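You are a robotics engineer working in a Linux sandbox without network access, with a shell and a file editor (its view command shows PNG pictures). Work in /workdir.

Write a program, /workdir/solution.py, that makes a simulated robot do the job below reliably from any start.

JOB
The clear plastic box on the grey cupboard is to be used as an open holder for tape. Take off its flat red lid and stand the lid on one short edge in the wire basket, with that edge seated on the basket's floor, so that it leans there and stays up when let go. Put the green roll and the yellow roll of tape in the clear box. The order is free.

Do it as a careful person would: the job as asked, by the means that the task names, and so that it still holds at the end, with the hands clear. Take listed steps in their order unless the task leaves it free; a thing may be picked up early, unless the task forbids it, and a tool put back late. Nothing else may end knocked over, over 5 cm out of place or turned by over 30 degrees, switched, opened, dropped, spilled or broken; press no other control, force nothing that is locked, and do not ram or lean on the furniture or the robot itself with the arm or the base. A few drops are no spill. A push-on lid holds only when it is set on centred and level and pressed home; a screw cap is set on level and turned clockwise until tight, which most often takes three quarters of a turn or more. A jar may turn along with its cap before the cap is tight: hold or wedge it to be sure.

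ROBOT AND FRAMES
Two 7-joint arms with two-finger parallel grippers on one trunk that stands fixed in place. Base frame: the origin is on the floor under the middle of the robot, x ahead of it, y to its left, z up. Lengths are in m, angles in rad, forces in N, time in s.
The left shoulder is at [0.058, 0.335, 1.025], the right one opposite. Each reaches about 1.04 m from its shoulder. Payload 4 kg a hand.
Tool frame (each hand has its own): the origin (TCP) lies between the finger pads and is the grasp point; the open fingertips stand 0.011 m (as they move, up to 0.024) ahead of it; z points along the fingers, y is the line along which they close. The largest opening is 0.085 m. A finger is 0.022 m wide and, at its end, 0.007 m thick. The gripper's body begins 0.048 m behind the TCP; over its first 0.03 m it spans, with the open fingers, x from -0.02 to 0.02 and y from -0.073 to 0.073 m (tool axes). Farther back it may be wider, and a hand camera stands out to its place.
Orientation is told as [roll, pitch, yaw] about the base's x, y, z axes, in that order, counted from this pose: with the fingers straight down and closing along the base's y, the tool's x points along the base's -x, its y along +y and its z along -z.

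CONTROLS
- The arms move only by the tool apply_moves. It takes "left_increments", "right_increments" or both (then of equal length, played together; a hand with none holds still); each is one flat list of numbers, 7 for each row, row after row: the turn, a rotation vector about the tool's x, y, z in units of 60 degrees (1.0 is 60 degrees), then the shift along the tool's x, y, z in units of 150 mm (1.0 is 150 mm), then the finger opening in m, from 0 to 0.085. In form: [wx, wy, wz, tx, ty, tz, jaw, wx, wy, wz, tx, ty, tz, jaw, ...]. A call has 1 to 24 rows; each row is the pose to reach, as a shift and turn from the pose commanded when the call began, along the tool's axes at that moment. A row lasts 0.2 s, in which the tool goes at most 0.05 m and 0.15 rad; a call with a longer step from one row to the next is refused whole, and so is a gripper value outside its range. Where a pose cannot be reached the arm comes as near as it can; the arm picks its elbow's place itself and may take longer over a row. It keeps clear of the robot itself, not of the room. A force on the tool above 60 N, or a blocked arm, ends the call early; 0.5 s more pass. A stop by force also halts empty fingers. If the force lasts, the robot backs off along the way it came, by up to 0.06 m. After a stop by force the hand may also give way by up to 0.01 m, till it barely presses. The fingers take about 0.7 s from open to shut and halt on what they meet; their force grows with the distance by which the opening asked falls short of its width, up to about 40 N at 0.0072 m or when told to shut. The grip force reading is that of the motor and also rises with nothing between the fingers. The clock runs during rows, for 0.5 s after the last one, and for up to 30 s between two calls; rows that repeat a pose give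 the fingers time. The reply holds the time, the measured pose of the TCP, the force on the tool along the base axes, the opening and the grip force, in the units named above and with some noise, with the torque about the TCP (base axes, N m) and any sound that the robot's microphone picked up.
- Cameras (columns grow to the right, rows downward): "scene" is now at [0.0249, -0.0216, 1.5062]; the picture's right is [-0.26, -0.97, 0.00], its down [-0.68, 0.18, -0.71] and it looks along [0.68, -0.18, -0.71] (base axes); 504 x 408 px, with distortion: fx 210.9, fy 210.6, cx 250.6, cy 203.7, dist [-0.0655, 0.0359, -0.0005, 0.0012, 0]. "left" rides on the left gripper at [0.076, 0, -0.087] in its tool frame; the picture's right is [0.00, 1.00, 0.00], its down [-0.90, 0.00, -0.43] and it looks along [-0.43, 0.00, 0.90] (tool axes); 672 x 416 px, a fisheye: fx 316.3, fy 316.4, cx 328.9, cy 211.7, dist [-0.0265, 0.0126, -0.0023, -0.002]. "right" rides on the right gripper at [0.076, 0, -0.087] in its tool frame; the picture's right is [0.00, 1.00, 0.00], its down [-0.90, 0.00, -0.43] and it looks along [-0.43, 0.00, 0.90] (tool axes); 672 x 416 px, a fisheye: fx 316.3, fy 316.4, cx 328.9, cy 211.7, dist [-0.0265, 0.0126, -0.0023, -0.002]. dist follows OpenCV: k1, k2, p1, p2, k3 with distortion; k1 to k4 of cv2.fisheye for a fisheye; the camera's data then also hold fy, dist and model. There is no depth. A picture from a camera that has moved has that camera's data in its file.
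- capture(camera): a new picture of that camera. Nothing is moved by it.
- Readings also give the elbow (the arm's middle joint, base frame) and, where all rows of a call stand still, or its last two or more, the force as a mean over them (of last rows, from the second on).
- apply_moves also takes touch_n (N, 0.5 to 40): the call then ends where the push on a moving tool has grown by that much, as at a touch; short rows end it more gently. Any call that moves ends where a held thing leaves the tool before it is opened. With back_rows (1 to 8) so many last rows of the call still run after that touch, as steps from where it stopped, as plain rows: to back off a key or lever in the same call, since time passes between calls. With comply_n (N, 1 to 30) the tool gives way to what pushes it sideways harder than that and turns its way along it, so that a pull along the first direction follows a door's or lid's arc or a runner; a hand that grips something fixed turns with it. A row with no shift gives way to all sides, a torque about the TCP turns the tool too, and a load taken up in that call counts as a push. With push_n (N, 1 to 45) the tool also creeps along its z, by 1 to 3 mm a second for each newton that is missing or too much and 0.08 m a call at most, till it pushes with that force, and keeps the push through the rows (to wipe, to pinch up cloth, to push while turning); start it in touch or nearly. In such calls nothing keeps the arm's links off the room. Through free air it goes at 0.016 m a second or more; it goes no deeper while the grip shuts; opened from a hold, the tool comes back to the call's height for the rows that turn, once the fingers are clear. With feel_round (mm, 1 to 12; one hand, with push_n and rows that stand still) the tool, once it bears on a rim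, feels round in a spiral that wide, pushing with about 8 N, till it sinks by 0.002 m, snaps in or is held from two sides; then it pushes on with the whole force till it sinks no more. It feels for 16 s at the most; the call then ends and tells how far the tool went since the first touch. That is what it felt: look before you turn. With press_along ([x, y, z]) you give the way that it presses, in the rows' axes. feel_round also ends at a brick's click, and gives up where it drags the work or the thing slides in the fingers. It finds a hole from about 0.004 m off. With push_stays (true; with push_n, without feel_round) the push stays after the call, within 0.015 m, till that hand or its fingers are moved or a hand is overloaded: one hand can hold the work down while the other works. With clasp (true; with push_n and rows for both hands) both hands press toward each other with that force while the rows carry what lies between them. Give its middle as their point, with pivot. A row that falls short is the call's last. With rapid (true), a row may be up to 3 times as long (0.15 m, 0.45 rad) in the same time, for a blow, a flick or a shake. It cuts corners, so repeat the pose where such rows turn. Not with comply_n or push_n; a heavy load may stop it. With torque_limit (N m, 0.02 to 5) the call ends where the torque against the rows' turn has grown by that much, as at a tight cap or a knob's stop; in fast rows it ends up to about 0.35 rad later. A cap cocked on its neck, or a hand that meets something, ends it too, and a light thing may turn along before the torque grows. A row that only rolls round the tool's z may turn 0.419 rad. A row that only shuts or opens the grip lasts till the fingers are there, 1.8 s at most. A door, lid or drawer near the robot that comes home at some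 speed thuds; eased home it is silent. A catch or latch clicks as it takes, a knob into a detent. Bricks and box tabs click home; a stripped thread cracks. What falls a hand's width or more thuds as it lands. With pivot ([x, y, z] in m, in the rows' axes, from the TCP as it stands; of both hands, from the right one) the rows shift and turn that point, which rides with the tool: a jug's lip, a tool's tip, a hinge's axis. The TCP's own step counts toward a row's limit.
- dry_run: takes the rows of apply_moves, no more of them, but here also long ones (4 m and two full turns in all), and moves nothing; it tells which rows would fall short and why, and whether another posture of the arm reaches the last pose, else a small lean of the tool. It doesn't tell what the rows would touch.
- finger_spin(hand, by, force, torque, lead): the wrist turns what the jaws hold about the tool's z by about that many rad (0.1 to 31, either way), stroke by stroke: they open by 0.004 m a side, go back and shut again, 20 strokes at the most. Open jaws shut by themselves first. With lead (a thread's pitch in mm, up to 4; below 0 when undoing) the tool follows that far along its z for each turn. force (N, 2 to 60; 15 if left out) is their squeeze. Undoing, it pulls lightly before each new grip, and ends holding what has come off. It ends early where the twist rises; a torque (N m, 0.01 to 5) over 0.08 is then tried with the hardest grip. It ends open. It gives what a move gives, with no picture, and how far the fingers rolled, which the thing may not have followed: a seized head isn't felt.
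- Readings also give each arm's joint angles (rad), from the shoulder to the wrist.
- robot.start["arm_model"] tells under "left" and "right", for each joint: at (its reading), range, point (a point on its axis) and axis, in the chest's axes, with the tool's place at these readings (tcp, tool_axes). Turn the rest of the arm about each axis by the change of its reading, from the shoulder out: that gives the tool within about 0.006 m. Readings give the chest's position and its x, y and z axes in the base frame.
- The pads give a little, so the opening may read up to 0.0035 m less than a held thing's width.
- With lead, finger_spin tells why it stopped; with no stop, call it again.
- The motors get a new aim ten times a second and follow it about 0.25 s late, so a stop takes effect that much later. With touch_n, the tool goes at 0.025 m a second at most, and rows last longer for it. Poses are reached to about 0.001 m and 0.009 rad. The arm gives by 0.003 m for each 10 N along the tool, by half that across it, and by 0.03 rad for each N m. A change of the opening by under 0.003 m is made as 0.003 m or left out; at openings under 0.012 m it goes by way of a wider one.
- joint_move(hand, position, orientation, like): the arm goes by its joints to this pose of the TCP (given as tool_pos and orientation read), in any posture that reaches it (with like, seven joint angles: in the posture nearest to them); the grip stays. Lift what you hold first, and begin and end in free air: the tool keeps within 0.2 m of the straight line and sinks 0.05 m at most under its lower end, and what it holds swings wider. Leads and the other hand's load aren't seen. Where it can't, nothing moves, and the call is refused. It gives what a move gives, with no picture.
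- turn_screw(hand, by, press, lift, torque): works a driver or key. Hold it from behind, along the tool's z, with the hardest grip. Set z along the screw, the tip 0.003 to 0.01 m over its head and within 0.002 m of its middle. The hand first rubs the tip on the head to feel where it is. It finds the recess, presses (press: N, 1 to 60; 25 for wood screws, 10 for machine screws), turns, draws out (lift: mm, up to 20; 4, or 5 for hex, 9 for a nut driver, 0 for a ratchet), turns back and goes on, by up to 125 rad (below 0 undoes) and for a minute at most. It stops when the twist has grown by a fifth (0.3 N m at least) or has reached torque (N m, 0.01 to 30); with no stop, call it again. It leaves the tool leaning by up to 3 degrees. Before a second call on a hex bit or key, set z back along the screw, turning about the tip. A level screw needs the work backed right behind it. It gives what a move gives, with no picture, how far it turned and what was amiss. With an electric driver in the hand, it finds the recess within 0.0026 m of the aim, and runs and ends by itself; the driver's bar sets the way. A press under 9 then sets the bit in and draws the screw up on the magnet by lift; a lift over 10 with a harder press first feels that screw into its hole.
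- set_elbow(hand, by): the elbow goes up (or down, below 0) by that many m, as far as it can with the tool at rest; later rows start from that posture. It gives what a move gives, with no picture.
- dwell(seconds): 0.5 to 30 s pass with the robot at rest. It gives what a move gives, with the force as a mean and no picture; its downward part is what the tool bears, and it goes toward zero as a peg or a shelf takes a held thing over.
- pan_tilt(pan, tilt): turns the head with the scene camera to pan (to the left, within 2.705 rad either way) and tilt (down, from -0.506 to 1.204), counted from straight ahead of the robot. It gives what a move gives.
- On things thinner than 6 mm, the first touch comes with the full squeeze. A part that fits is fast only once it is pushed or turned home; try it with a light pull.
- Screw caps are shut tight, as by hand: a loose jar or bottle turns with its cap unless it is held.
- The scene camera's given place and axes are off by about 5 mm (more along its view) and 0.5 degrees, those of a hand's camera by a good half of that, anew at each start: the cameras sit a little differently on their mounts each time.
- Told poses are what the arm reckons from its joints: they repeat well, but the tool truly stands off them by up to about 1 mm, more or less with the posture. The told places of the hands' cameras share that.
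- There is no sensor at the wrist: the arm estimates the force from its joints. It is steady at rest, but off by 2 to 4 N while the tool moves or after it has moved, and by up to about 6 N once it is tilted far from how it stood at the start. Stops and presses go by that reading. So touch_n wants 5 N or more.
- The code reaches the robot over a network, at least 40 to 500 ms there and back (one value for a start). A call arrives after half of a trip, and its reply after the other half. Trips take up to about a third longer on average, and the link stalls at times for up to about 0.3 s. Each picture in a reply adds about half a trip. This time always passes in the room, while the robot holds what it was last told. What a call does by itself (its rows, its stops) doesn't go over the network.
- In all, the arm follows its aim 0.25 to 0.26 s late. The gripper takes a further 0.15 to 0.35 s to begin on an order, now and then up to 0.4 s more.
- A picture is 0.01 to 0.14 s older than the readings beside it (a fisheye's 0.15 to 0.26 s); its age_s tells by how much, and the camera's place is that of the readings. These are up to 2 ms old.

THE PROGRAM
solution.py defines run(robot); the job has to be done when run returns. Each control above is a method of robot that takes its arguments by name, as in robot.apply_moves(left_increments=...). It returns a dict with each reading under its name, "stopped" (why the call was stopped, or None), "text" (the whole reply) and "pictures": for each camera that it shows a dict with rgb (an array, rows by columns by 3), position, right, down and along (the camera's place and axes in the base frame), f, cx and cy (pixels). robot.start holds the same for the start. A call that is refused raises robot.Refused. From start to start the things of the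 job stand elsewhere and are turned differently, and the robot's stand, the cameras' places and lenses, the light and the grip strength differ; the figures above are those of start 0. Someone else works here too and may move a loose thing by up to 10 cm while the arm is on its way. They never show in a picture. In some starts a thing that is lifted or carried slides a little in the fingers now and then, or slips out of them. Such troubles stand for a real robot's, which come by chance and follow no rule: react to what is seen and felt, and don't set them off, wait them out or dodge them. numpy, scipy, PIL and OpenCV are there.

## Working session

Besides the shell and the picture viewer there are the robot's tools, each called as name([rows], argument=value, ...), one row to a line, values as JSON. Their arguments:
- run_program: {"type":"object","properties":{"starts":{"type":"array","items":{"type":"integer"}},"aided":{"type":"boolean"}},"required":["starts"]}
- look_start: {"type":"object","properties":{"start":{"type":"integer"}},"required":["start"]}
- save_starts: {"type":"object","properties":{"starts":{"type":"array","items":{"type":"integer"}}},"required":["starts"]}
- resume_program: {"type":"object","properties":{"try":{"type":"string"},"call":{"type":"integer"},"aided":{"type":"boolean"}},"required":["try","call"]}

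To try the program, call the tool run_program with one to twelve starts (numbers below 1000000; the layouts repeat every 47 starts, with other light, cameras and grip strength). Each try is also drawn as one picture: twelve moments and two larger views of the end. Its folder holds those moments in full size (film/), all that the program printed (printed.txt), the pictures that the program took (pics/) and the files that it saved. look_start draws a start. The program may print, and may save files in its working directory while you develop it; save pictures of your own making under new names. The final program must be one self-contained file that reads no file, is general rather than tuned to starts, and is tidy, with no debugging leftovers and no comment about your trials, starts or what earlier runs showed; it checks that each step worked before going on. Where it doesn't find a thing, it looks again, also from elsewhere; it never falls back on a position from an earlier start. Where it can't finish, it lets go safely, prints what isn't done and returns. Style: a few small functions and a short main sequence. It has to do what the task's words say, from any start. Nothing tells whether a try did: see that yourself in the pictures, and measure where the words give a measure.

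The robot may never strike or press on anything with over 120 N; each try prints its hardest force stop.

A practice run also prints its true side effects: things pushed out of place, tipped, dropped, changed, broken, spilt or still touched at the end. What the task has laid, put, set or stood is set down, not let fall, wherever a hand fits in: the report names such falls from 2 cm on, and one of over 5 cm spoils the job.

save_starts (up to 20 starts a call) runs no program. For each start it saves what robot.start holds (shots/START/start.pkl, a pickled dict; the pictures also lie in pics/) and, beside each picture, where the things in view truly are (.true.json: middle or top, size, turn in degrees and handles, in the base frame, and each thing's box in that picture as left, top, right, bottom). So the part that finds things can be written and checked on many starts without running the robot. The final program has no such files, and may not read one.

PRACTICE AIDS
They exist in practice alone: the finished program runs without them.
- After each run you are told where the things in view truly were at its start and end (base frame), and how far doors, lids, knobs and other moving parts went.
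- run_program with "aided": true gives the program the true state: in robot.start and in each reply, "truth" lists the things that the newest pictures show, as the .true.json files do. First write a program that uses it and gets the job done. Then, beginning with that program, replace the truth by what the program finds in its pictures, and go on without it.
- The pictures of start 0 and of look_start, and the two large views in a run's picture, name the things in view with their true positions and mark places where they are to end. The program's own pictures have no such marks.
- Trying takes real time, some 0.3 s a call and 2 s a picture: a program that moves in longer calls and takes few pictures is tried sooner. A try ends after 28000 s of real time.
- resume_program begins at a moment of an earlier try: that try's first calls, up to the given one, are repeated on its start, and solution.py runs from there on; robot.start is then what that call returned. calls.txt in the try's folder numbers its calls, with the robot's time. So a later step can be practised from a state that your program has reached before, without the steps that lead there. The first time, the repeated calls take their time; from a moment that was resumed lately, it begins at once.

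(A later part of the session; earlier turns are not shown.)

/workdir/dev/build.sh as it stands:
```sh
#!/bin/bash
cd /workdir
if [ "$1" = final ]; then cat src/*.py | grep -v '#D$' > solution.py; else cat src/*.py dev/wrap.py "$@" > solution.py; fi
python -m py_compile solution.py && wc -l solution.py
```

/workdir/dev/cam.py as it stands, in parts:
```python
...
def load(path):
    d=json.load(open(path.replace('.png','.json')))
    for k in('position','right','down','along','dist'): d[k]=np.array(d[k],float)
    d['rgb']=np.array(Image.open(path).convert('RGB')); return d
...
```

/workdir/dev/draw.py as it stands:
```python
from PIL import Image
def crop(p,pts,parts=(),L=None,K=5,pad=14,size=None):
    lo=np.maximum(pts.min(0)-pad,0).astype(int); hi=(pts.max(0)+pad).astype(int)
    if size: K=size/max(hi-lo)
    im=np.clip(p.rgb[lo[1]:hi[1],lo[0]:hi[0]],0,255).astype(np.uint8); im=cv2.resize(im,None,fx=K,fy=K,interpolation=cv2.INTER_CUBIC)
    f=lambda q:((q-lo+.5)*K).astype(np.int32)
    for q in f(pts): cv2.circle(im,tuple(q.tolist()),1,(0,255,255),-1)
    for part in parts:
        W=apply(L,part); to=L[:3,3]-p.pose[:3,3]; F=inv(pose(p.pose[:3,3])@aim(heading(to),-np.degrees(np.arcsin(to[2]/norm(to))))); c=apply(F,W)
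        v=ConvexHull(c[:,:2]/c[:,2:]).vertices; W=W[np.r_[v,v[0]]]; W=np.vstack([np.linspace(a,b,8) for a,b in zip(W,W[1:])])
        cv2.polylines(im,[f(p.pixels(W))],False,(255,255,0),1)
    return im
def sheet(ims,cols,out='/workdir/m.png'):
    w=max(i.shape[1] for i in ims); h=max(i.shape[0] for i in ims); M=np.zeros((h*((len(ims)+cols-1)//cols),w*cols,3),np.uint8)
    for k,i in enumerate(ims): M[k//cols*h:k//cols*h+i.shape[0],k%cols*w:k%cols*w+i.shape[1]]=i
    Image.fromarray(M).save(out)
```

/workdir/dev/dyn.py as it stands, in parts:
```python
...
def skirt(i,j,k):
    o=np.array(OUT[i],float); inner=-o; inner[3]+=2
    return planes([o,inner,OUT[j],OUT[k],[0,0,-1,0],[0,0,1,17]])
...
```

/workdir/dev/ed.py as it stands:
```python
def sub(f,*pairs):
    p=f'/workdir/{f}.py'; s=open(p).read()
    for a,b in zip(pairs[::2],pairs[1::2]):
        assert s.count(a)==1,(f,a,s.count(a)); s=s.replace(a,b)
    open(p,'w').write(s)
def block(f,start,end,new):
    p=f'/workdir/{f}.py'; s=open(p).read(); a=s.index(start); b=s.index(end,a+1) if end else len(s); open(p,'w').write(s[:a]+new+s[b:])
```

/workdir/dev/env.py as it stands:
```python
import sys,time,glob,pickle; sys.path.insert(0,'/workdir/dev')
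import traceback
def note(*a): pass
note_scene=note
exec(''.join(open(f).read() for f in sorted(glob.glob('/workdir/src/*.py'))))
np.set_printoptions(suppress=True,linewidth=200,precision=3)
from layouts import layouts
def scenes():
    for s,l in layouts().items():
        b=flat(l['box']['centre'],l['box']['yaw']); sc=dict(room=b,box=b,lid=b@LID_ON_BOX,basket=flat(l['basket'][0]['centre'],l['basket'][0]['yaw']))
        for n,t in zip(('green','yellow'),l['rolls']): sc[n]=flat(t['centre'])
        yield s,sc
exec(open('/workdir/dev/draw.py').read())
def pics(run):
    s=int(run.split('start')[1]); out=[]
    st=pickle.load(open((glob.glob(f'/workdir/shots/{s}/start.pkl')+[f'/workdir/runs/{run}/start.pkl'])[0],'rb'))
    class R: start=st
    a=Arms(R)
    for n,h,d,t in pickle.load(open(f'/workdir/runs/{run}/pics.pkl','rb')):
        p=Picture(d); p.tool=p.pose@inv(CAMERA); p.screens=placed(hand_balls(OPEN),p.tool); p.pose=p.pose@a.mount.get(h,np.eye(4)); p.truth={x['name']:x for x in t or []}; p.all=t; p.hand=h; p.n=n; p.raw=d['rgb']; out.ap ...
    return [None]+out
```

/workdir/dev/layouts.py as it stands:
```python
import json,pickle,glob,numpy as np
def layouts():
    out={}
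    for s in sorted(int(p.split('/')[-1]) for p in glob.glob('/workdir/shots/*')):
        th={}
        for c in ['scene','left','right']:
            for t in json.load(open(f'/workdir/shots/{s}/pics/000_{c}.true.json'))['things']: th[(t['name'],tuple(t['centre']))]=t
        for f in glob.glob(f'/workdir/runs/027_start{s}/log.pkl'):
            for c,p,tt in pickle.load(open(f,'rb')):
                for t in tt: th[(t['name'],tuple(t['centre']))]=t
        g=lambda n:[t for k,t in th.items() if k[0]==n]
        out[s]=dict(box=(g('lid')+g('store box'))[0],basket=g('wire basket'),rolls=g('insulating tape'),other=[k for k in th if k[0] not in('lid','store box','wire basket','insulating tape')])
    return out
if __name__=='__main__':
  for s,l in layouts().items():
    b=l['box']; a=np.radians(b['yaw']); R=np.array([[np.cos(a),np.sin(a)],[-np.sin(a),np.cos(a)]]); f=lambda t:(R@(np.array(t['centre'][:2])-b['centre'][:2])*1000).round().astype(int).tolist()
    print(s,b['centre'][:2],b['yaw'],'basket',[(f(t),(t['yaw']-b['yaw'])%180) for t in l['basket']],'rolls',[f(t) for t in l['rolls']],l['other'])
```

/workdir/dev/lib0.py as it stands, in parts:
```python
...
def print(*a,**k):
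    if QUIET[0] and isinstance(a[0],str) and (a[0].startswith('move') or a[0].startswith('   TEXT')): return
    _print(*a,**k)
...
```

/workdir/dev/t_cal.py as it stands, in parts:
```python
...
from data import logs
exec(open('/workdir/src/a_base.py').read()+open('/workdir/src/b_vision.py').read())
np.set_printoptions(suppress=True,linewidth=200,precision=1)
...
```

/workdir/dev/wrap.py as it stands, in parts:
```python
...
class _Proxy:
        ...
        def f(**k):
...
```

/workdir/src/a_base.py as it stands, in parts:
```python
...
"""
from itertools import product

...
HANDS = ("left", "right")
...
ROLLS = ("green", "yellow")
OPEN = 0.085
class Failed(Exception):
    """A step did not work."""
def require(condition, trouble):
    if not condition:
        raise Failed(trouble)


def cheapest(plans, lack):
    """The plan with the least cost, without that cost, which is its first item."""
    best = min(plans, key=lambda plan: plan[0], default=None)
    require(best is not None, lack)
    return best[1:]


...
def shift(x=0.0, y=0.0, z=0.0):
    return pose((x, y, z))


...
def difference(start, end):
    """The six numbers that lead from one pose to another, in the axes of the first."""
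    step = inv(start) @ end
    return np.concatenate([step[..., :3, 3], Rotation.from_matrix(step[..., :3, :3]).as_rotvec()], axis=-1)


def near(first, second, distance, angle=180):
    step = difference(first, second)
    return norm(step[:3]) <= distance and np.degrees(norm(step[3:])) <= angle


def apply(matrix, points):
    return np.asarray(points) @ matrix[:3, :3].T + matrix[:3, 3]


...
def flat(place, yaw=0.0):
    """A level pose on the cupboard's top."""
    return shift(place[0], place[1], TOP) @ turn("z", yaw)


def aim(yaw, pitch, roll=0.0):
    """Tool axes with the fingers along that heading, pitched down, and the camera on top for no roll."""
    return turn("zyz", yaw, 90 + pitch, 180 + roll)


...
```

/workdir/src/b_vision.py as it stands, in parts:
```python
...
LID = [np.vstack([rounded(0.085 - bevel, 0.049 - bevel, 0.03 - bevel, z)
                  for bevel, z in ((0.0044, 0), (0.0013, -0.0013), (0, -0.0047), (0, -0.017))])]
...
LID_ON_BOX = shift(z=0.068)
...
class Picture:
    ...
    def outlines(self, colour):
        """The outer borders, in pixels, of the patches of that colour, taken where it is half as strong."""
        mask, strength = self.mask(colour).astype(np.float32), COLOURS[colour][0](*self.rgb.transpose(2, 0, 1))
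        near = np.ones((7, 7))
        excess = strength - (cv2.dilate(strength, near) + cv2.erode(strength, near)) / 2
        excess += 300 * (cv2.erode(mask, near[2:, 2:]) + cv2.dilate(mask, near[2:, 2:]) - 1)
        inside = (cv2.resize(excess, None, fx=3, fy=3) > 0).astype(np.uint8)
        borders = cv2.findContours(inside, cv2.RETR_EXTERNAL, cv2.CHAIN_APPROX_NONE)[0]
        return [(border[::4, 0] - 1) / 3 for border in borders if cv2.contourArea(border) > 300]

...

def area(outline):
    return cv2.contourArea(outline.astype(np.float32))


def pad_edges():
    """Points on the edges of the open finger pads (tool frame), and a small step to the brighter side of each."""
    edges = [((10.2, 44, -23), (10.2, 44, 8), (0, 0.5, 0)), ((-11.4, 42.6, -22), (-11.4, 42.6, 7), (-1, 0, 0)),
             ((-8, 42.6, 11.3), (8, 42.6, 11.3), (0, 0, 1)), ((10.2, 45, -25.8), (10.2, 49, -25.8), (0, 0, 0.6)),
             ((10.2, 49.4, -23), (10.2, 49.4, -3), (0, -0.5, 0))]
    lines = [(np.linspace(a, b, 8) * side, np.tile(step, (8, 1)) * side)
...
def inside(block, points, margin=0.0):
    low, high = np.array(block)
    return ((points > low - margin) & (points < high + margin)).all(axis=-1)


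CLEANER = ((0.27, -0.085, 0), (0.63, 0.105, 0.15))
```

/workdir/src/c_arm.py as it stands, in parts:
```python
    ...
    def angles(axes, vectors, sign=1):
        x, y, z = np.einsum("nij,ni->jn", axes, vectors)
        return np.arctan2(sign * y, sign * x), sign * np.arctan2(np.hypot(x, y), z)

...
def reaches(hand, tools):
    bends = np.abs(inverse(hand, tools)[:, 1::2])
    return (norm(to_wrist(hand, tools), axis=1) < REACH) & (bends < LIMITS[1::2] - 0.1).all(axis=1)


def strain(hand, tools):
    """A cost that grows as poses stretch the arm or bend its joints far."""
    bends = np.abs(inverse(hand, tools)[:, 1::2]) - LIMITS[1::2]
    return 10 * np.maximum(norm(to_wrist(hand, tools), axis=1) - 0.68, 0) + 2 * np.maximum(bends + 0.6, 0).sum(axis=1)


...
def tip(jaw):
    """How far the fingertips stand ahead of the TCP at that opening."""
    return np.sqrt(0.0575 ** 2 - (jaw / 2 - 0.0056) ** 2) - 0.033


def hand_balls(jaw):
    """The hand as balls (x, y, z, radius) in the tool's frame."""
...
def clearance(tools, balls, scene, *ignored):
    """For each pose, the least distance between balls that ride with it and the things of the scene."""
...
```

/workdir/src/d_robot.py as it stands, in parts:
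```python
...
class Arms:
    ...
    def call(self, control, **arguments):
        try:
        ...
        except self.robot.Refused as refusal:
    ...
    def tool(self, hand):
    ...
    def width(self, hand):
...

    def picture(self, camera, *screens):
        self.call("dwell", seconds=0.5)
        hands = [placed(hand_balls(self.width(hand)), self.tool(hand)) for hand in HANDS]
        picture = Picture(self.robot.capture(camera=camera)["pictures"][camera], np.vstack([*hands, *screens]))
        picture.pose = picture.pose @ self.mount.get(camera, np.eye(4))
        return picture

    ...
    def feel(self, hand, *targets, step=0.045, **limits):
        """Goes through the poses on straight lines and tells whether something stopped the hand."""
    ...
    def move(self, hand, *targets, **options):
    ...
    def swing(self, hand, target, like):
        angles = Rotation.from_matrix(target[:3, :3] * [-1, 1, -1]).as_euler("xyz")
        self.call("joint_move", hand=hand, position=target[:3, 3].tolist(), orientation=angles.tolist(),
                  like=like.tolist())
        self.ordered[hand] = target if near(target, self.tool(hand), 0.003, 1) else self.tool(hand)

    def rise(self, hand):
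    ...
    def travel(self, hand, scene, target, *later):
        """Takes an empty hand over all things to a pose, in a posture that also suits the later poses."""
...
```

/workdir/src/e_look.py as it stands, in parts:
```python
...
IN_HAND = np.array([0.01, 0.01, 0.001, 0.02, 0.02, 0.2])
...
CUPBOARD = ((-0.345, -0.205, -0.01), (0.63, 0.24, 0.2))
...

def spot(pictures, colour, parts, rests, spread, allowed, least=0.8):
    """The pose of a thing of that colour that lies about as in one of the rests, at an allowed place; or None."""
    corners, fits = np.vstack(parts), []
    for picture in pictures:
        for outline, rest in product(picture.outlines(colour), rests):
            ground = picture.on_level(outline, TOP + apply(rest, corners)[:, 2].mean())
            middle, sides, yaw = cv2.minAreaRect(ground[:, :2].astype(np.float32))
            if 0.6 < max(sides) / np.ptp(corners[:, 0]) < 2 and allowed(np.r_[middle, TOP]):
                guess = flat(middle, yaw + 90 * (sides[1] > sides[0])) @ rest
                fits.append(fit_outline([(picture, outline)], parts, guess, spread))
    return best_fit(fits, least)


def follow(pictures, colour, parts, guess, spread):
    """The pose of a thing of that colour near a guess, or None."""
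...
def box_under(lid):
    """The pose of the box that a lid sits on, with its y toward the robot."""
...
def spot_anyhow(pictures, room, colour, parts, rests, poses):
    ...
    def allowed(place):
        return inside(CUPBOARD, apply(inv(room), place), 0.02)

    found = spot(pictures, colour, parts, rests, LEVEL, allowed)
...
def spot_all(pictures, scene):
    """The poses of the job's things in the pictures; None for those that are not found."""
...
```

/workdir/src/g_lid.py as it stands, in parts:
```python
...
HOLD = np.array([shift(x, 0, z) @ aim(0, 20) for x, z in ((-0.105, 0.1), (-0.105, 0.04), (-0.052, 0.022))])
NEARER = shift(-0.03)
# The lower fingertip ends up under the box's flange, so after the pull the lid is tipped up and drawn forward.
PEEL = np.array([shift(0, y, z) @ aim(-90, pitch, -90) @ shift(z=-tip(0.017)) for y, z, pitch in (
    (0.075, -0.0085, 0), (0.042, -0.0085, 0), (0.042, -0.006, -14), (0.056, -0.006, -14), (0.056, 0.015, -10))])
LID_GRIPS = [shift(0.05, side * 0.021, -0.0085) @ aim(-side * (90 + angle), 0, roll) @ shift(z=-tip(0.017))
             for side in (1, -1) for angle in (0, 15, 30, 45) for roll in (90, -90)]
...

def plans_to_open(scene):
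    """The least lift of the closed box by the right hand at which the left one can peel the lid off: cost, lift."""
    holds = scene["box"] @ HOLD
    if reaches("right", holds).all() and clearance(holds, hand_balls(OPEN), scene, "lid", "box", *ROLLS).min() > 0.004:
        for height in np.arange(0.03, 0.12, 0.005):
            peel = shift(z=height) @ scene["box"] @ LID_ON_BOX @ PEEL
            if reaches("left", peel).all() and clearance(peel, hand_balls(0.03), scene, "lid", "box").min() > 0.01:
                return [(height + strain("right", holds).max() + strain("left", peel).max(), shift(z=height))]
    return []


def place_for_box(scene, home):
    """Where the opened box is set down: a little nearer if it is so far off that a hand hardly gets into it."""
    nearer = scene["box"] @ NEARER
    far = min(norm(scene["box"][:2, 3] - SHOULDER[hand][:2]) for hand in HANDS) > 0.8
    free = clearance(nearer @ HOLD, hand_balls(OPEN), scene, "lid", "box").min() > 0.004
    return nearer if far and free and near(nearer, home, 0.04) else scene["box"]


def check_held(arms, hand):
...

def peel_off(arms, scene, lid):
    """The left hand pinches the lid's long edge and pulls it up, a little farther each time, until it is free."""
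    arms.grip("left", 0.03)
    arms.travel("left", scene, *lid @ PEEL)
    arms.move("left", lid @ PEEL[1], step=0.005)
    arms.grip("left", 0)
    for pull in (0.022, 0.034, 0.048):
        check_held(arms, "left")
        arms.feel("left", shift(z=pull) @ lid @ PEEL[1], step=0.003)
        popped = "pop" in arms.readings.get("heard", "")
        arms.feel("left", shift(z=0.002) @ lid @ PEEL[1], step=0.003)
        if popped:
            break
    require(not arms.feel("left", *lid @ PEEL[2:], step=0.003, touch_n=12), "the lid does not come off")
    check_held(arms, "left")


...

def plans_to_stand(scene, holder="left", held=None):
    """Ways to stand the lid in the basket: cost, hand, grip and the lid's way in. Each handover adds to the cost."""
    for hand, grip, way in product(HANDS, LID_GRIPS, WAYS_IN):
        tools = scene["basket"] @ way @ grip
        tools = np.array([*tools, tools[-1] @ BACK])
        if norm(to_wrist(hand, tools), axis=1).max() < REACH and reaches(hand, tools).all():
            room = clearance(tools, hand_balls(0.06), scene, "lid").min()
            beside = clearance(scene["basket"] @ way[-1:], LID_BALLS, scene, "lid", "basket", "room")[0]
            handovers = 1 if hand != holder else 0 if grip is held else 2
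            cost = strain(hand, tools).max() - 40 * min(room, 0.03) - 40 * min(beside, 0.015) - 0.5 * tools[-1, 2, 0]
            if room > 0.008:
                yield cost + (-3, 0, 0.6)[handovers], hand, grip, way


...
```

View /workdir/m.png

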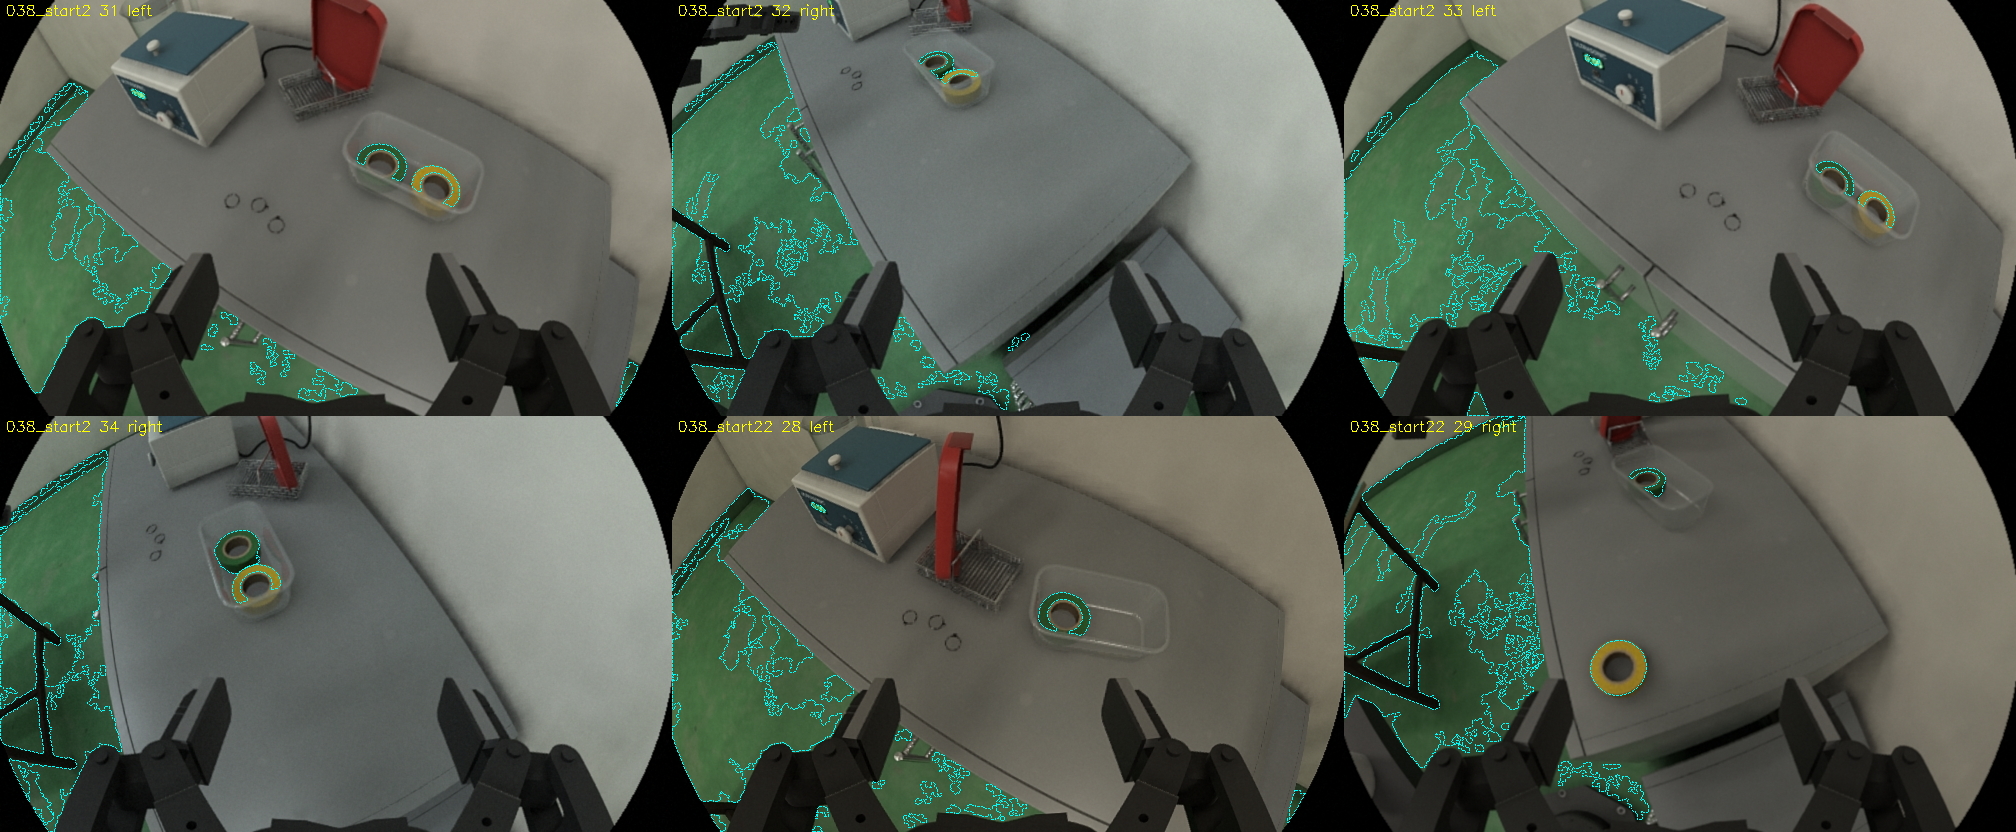

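```bash
cd /workdir && python - <<'E'
exec(open('dev/ed.py').read())
sub('src/b_vision','''def area(outline):
    return cv2.contourArea(outline.astype(np.float32))
''','''def area(outline):
    return ConvexHull(outline).volume


def convex(outline):
    """An outline without the notches that glare or things in front of it cut."""
    sides = ConvexHull(outline).equations
    return outline[(outline @ sides[:, :2].T + sides[:, 2]).max(axis=1) > -2.5]
''','''        return [(border[::4, 0] - 1) / 3 for border''','''        return [convex((border[::4, 0] - 1) / 3) for border''')
sub('src/e_look','''        return inside(CUPBOARD, apply(inv(room), place), 0.02)
''','''        return inside(CUPBOARD, apply(inv(room), place)) and not inside(CLEANER, apply(inv(room), place), 0.01)
''','allowed, least=0.8)','allowed, least=0.65)')
sub('src/d_robot','''        self.call("joint_move", hand=hand, position=target[:3, 3].tolist(), orientation=angles.tolist(),
                  like=like.tolist())
        self.ordered[hand] = target if near(target, self.tool(hand), 0.003, 1) else self.tool(hand)
''','''        for wish in ({"like": like.tolist()}, {}):
            with suppress(Failed):
                self.call("joint_move", hand=hand, position=target[:3, 3].tolist(), orientation=angles.tolist(), **wish)
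                self.ordered[hand] = target if near(target, self.tool(hand), 0.003, 1) else self.tool(hand)
                return
        self.move(hand, target)
''')
sub('src/a_base','from itertools','from contextlib import suppress\nfrom itertools')
block('src/g_lid','# The lower fingertip ends up','LID_GRIPS','')
block('src/g_lid','def plans_to_open','def place_for_box','''def pinch(along, pitch, depth=0.005):
    """The tool's pose on the lid's long edge, pitched down, with the lower fingertip that deep under the skirt."""
    return shift(along, 0.049 - depth, -0.0175) @ aim(-90, pitch, -90) @ shift(0, 0.0085, -tip(0.017))


def plans_to_open(scene):
    """Ways to peel the lid off the held box: cost, the lift of the box where the left hand lacks room, and its grip."""
    holds = scene["box"] @ HOLD
    if reaches("right", holds).all() and clearance(holds, hand_balls(OPEN), scene, "lid", "box", *ROLLS).min() > 0.004:
        for height, along, pitch in product(np.arange(0, 0.11, 0.01), (-0.025, 0), (12, 18)):
            grip = pinch(along, pitch)
            tools = shift(z=height) @ scene["box"] @ LID_ON_BOX @ np.array([grip @ shift(z=-0.03), grip])
            if reaches("left", tools).all() and clearance(tools, hand_balls(0.03), scene, "lid", "box").min() > 0.006:
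                return [(5 * height + strain("right", holds).max() + strain("left", tools).max(), shift(z=height), grip)]
    return []


''')
block('src/g_lid','def peel_off','def plans_to_stand','''def peel_off(arms, scene, tool):
    """The left hand pinches the lid's edge and pulls it up and a little outward until it bears no load.

    A fingertip that reaches too deep catches under the box's flange; then it tries again less deep.
    """
    outward, depth, pull, popped = -tool[:2, 2] / norm(tool[:2, 2]), 0, 0.028, False
    arms.grip("left", 0.03)
    arms.travel("left", scene, tool @ shift(z=-0.03), tool)
    for _ in range(5):
        low, out, high = (shift(*outward * (way - depth), z) @ tool for way, z in ((0, 0), (0.003, 0.012), (0.003, pull)))
        arms.move("left", low, step=0.004)
        arms.grip("left", 0)
        check_held(arms, "left")
        unloaded = arms.force("left")[2]
        arms.feel("left", out, high, step=0.003)
        popped |= "pop" in arms.readings.get("heard", "")
        note("PEEL", depth, pull, popped, arms.force("left")[2] - unloaded, arms.width("left"))  #D
        if arms.width("left") < 0.012:
            depth += 0.0015
        elif arms.force("left")[2] > unloaded - 6:
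            return arms.move("left", shift(z=0.02) @ high, step=0.005)
        else:
            arms.feel("left", shift(z=0.002) @ low, step=0.003)
            depth, pull = (depth - 0.0015, pull) if popped else (depth - 0.0007, pull + 0.008)
        arms.grip("left", 0.03)
    raise Failed("the lid does not come off")


def take_off_lid(arms, scene, place):
    """The right hand holds the box while the left one peels the lid off. Returns that hand and its grip."""
    lift, grip = cheapest(plans_to_open(scene), "the box is out of reach")
    slide = place @ inv(scene["box"])
    arms.travel("right", scene, *scene["box"] @ HOLD)
    lid = follow([arms.picture(hand) for hand in HANDS], "red", LID, scene["box"] @ LID_ON_BOX, IN_HAND)
    require(lid is not None and near(box_under(lid), scene["box"], 0.008, 4), "the box is no longer there")
    holds = box_under(lid) @ HOLD
    arms.move("right", *holds[1:], step=0.005, touch_n=15)
    require(0.07 < arms.grip("right", 0) < 0.083, "the fingers missed the box")
    arms.move("right", lift @ holds[2], step=0.01)
    lid = follow([arms.picture(hand) for hand in HANDS], "red", LID, lift @ lid, IN_HAND)
    require(lid is not None and near(lid @ inv(LID_ON_BOX) @ HOLD[2], arms.tool("right"), 0.01, 5), "the box slipped")
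    note("open", lift[2, 3], grip[0, 3], grip[2, 2], "off grip", difference(lid, arms.tool("right"))[:3] * 1e3)  #D
    peel_off(arms, scene, lid @ grip)
    scene["box"] = slide @ box_under(lid)
    del scene["lid"]
    if not near(slide, lift, 0.001):
        arms.feel("right", shift(z=0.003) @ slide @ holds[2], step=0.005, touch_n=15)
        arms.feel("right", slide @ holds[2], step=0.002, touch_n=8)
    arms.grip("right", OPEN)
    arms.move("right", *slide @ holds[1::-1], step=0.012)
    return "left", grip


''')
sub('src/d_robot','''    def picture(self''','''    def force(self, hand):
        return self.readings[f"{hand}_wrist_force"]

    def picture(self''')
E
cat > dev/t7.py <<'E'
exec(open('/workdir/dev/env.py').read())
import re
def note(*a): M.append(f'{a[2]:.2f}')
for run in sys.argv[1:]:
    P=pics(run); tr=open(f'/workdir/runs/{run}/trace.txt').read(); ks=[int(k) for k in re.findall(r'survey>picture left PIC(\d+)',tr)]; sc=None
    for k in ks:
        T={**P[k].truth,**P[k+1].truth}; B=flat(T['store box']['centre'],T['store box']['yaw']); sc=sc or dict(room=B); sc['box']=B
        M=[]; f=spot_all(P[k:k+2],sc); rolls=np.array([t['centre'] for p in P[k:k+2] for t in p.all if 'tape' in t['name']])
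        o=[]
        for c in ROLLS: o.append('None' if f[c] is None else f"{norm(rolls-apply(f[c],[0,0,.0095]),axis=1).min()*1e3:.0f}/z{f[c][2,2]:.2f}")
        o.append('None' if f['lid'] is None else f"lid{norm(T['lid']['centre']-apply(f['lid'],[0,0,-.0085]))*1e3:.0f}")
        print(run,k,*o,M)
E
python dev/t7.py 038_start2 038_start22 038_start7 038_start1 038_start30; python dev/t2.py | cut -c1-150
```

```text
038_start2 1 1/z1.00 1/z1.00 lid1 ['1.00', '0.88', '1.00', '2.10']
038_start2 6 1/z1.00 1/z1.00 lid2 ['1.00', '0.87', '1.00', '1.88']
038_start2 19 1/z1.00 1/z1.00 lid142 ['1.00', '0.84', '0.71', '1.33', '0.82']
038_start2 23 4/z1.00 1/z1.00 lid2 ['0.82', '0.89', '0.56', '0.97', '0.93', '1.31', '0.84']
038_start2 25 5/z1.00 1/z1.00 lid3 ['0.80', '0.89', '0.50', '0.94', '0.85', '1.33', '0.84']
038_start2 27 5/z1.00 1/z1.00 None ['0.95', '1.00', '0.43', '0.99', '0.41', '1.24', '0.91']
038_start2 31 5/z1.00 4/z1.00 lid143 ['0.82', '0.79', '0.69', '1.33', '0.79']
038_start2 33 6/z1.00 5/z1.00 None ['0.86', '0.81', '0.41', '0.99', '0.43', '1.22', '0.88']
038_start2 35 4/z1.00 4/z1.00 lid15 ['0.86', '0.99', '0.29', '0.70', '0.72', '1.48', '0.74']
038_start22 1 4/z1.00 2/z1.00 lid3 ['0.90', '0.85', '1.00', '2.13']
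038_start22 3 4/z1.00 2/z1.00 lid3 ['0.92', '0.88', '1.00', '2.20']
038_start22 6 5/z1.00 3/z1.00 lid3 ['0.99', '0.91', '1.00', '2.17']
038_start22 21 6/z1.00 2/z1.00 lid14 ['1.00', '0.90', '0.62', '0.92', '0.73', '1.59', '0.92']
038_start22 24 5/z1.00 2/z1.00 lid15 ['0.99', '0.83', '0.64', '0.84', '0.81', '1.62', '0.93']
038_start22 28 4/z1.00 2/z1.00 lid14 ['0.73', '0.83', '0.35', '0.88', '0.85', '1.57', '0.92']
038_start22 30 4/z1.00 2/z1.00 lid7 ['0.73', '0.85', '0.62', '0.86', '0.82', '1.64', '0.93']
038_start7 1 2/z1.00 2/z1.00 lid2 ['1.00', '0.84', '1.00', '2.00']
038_start7 6 1/z1.00 2/z1.00 lid3 ['1.00', '0.77', '1.00', '2.00']
038_start1 1 1/z1.00 1/z1.00 lid1 ['1.00', '0.93', '1.00', '1.94']
038_start1 4 1/z1.00 1/z1.00 lid1 ['1.00', '0.98', '1.00', '1.98']
038_start1 7 2/z1.00 2/z1.00 lid1 ['1.00', '1.00', '1.00', '1.95']
038_start30 1 2/z1.00 3/z1.00 lid2 ['1.00', '0.90', '1.00', '1.99']
038_start30 6 2/z1.00 3/z1.00 lid3 ['1.00', '0.86', '1.00', '1.92']
038_start30 10 2/z1.00 3/z1.00 lid3 ['1.00', '0.88', '1.00', '1.92']Traceback (most recent call last):
  File "/workdir/dev/t2.py", line 31, in <module>
    if len(sys.argv)<2 or str(s) in sys.argv: print(play(s,sc),flush=True)
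                                                    ~~~~^^^^^^
  File "/workdir/dev/t2.py", line 25, in play
    next_step(None,sc,homes)
    ~~~~~~~~~^^^^^^^^^^^^^^^
  File "<string>", line 1158, in next_step
  File "<string>", line 1150, in open_box
  File "/workdir/dev/t2.py", line 12, in take_off_lid
    lift,=cheapest(plans_to_open(scene),'open'); LOG.append(f'lift{lift[2,3]*1e3:.0f}'+'N'*(place is not scene['box'])); del scene['lid']; scene['box']=place; return 'left',PEEL[1]
    ^^^^^
ValueError: too many values to unpack (expected 1)
```

```bash
cd /workdir && python - <<'E'
exec(open('dev/ed.py').read())
sub('dev/t2',"lift,=cheapest","lift,grip=cheapest","'left',PEEL[1]","'left',grip","f'lift{lift[2,3]*1e3:.0f}'","f'lift{lift[2,3]*1e3:.0f}/{grip[0,3]*1e3:.0f}/p{-np.degrees(np.arcsin(grip[2,2])):.0f}'")
E
nproc; (python dev/t2.py 0 1 2 3 4 5 6 7 8 9 10 11 12 13 14 15 16 > /tmp/a.txt & python dev/t2.py 17 18 19 20 21 22 23 24 25 26 27 28 29 30 31 32 33 > /tmp/b.txt; wait); cat /tmp/a.txt /tmp/b.txt | sed 's/store://g' | cut -c1-170; dev/build.sh
```

```text
2
0 1s lift0/-25/p18N ho[-12,16,15] stand/r g/r/-2.4/t20 y/r/-0.8/t14
1 4s ASIDE:y/l/-3.3/t0 SHOVE:box/l/18/-21 lift0/-25/p12 ho[-4,4,15] ho[-4,4,15] stand/l g/l/-2.8/t0 y/l/-1.5/t29
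2 1s lift0/-25/p12 ho[-4,16,15] stand/r g/r/-2.6/t12 y/r/-1.3/t17
3 1s lift0/-25/p12N ho[-4,16,15] stand/r g/r/-2.5/t14 y/r/-1.4/t17
4 3s lift0/-25/p18N ho[-4,10,15] ho[-4,10,15] stand/l g/l/-2.2/t20 y/l/-0.8/t10
5 1s ASIDE:y/r/-3.3/t0 lift0/-25/p12N ho[-20,10,15] stand/r g/r/-2.5/t14 y/r/-1.4/t17
6 2s ASIDE:g/r/-3.2/t0 lift0/-25/p12 ho[-4,4,15] stand/r g/r/-2.3/t25 y/l/-1.4/t14
7 1s lift0/-25/p18 ho[-12,16,15] stand/r g/r/-2.6/t12 y/r/-1.3/t17
8 3s lift0/-25/p18N ho[-4,10,15] ho[-4,10,15] stand/l g/l/-2.2/t20 y/l/0.7/t14
9 3s lift0/-25/p12 ho[-4,4,15] ho[-4,4,15] stand/l g/l/-2.0/t16 y/l/-1.4/t14
10 3s ASIDE:g/r/-3.2/t0 lift0/-25/p12N ho[-4,10,15] ho[-4,10,15] stand/l g/l/-2.2/t20 y/l/-0.8/t14
11 1s ASIDE:y/r/-3.2/t0 lift0/-25/p12 ho[-4,16,15] stand/r g/r/-1.9/t17 y/r/-1.1/t12
12 1s lift0/-25/p12 ho[-20,16,15] stand/r g/l/-2.5/t6 y/l/-1.1/t12
13 1s ASIDE:g/r/-3.2/t0 lift0/-25/p12 ho[-12,16,15] stand/r g/r/-2.6/t14 y/r/-1.4/t14
14 3s lift0/-25/p12N ho[-4,10,15] ho[-4,10,15] stand/l g/r/-2.6/t18 y/r/-1.3/t17
15 3s ASIDE:g/l/-3.3/t0 lift0/-25/p18 ho[-4,4,15] ho[-4,4,15] stand/l g/l/-2.5/t6 y/l/-1.0/t14
16 4s SHOVE:box/l/0/-21 ASIDE:g/l/-3.1/t0 lift0/-25/p12 ho[-4,4,15] ho[-12,4,15] stand/l g/l/-2.8/t0 y/l/-1.4/t14
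17 1s ASIDE:y/l/-3.3/t0 lift0/-25/p18 ho[-4,16,15] stand/r g/r/-2.0/t16 y/r/-1.4/t14
18 1s lift0/-25/p12N ho[-4,16,15] stand/r g/r/-2.3/t25 y/r/-0.8/t14
19 3s ASIDE:g/r/-3.2/t0 lift0/-25/p12N ho[-4,10,15] ho[-4,10,15] stand/l g/r/-2.5/t20 y/r/-0.8/t14
20 1s lift40/-25/p18 ho[-4,16,15] stand/r g/r/-2.6/t18 y/r/-0.9/t14
21 1s lift0/-25/p12 ho[-4,16,15] stand/r g/l/-1.5/t29 y/r/-0.9/t12
22 4s SHOVE:box/r/35/21 ASIDE:g/lW/-2.2/t0 lift0/-25/p12 ho[-4,10,15] ho[-4,10,15] stand/l g/r/-2.2/t14 y/l/-1.4/t14
23 1s lift0/-25/p18 ho[-12,16,15] stand/r g/r/-2.6/t12 y/r/-1.4/t14
24 1s lift0/-25/p12 ho[-12,16,15] stand/r g/r/-2.6/t12 y/l/-1.4/t14
25 1s ASIDE:y/r/-3.3/t0 lift0/-25/p12 ho[-20,16,15] stand/r g/r/-2.5/t14 y/r/-1.1/t12
26 3s lift0/-25/p18 ho[-4,10,15] ho[-4,10,15] stand/l g/r/-2.6/t18 y/r/-1.0/t17
27 1s ASIDE:y/r/-3.2/t0 lift40/-25/p18 ho[-4,16,15] stand/r g/l/-2.6/t14 y/l/-1.4/t14
28 1s ASIDE:y/r/-3.2/t0 lift0/-25/p12N ho[-4,16,15] stand/r g/r/-2.6/t12 y/r/-1.3/t17
29 1s ASIDE:y/r/-3.2/t0 lift0/-25/p18 ho[-4,16,15] stand/r g/r/-2.6/t14 y/r/-1.4/t14
30 3s lift0/-25/p12N ho[-4,10,15] ho[-4,10,15] stand/l g/r/-2.6/t12 y/r/-1.3/t17
31 1s ASIDE:y/r/-3.2/t0 lift0/-25/p12N ho[-4,16,15] stand/r g/r/-2.2/t29 y/r/-0.8/t14
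32 1s lift0/-25/p12N ho[-20,16,15] stand/r g/l/-1.8/t24 y/r/-0.8/t14
33 1s lift0/-25/p12 ho[-4,16,15] stand/r g/l/-2.6/t14 y/l/-1.4/t14
1236 solution.py
```

```bash
cd /workdir && cat > dev/sum.py <<'E'
import sys,re,glob
import numpy as np
for d in sorted(sum((glob.glob(f'/workdir/runs/{a}*') for a in sys.argv[1:]),[]),key=lambda d:(d.split('_start')[0],int(d.split('start')[1]))):
    out=[]
    for l in open(d+'/trace.txt'):
        l=l.strip().replace('np.float64','').replace('array','')
        if l.startswith('# PEEL'): p=l.split(); out.append(f'PEEL({p[2]},{p[4][0]},{float(p[5]):.0f}N,{p[6]})')
        elif l.startswith('# TROUBLE'): out.append('!!'+l[10:90])
        elif l.startswith('# gauge'): g=np.array(l[9:-1].split(),float); out.append(f'g{np.linalg.norm(g[:3]):.0f}/{np.linalg.norm(g[3:]):.0f}')
        elif l.startswith('# INBASKET') and 'felt' not in l: out.append(l.split()[2][0]+(str(np.round(np.array(l[l.index('[')+1:-1].split(),float)).astype(int).tolist()).replace(' ','') if '[' in l else 'None'))
        elif l.startswith('# shove'): out.append(' '.join(l.split()[1:4]))
        elif l.startswith('# EV'): out.append(l[5:])
        elif l.startswith('# roll plan'): out.append(l.split()[3][0]+'/'+l.split()[4][0])
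        elif 'missing {' in l: out.append(l[l.index('missing'):])
        elif 'REFUSED' in l: out.append('REFUSED@'+l.split()[0])
        elif ' STOP ' in l and not ('as much as was asked' in l and re.search('stand_lid|let_go|take_off_lid>feel|move_roll>feel',l)): out.append(f"STOP@{l.split()[0]}:{'>'.join(l.split()[2].split('>')[-4:-1])}:{l[l.index('):')+3:][:28]}")
        elif l.startswith('Traceback'): out.append('TRACEBACK')
        if "'heard'" in l and "'pop'" not in l: out.append('heard@'+l.split()[0]+l[l.index("'heard'")+7:][:14])
    print(d.split('/')[-1],' '.join(out))
E
echo ok
```

```text
ok
```

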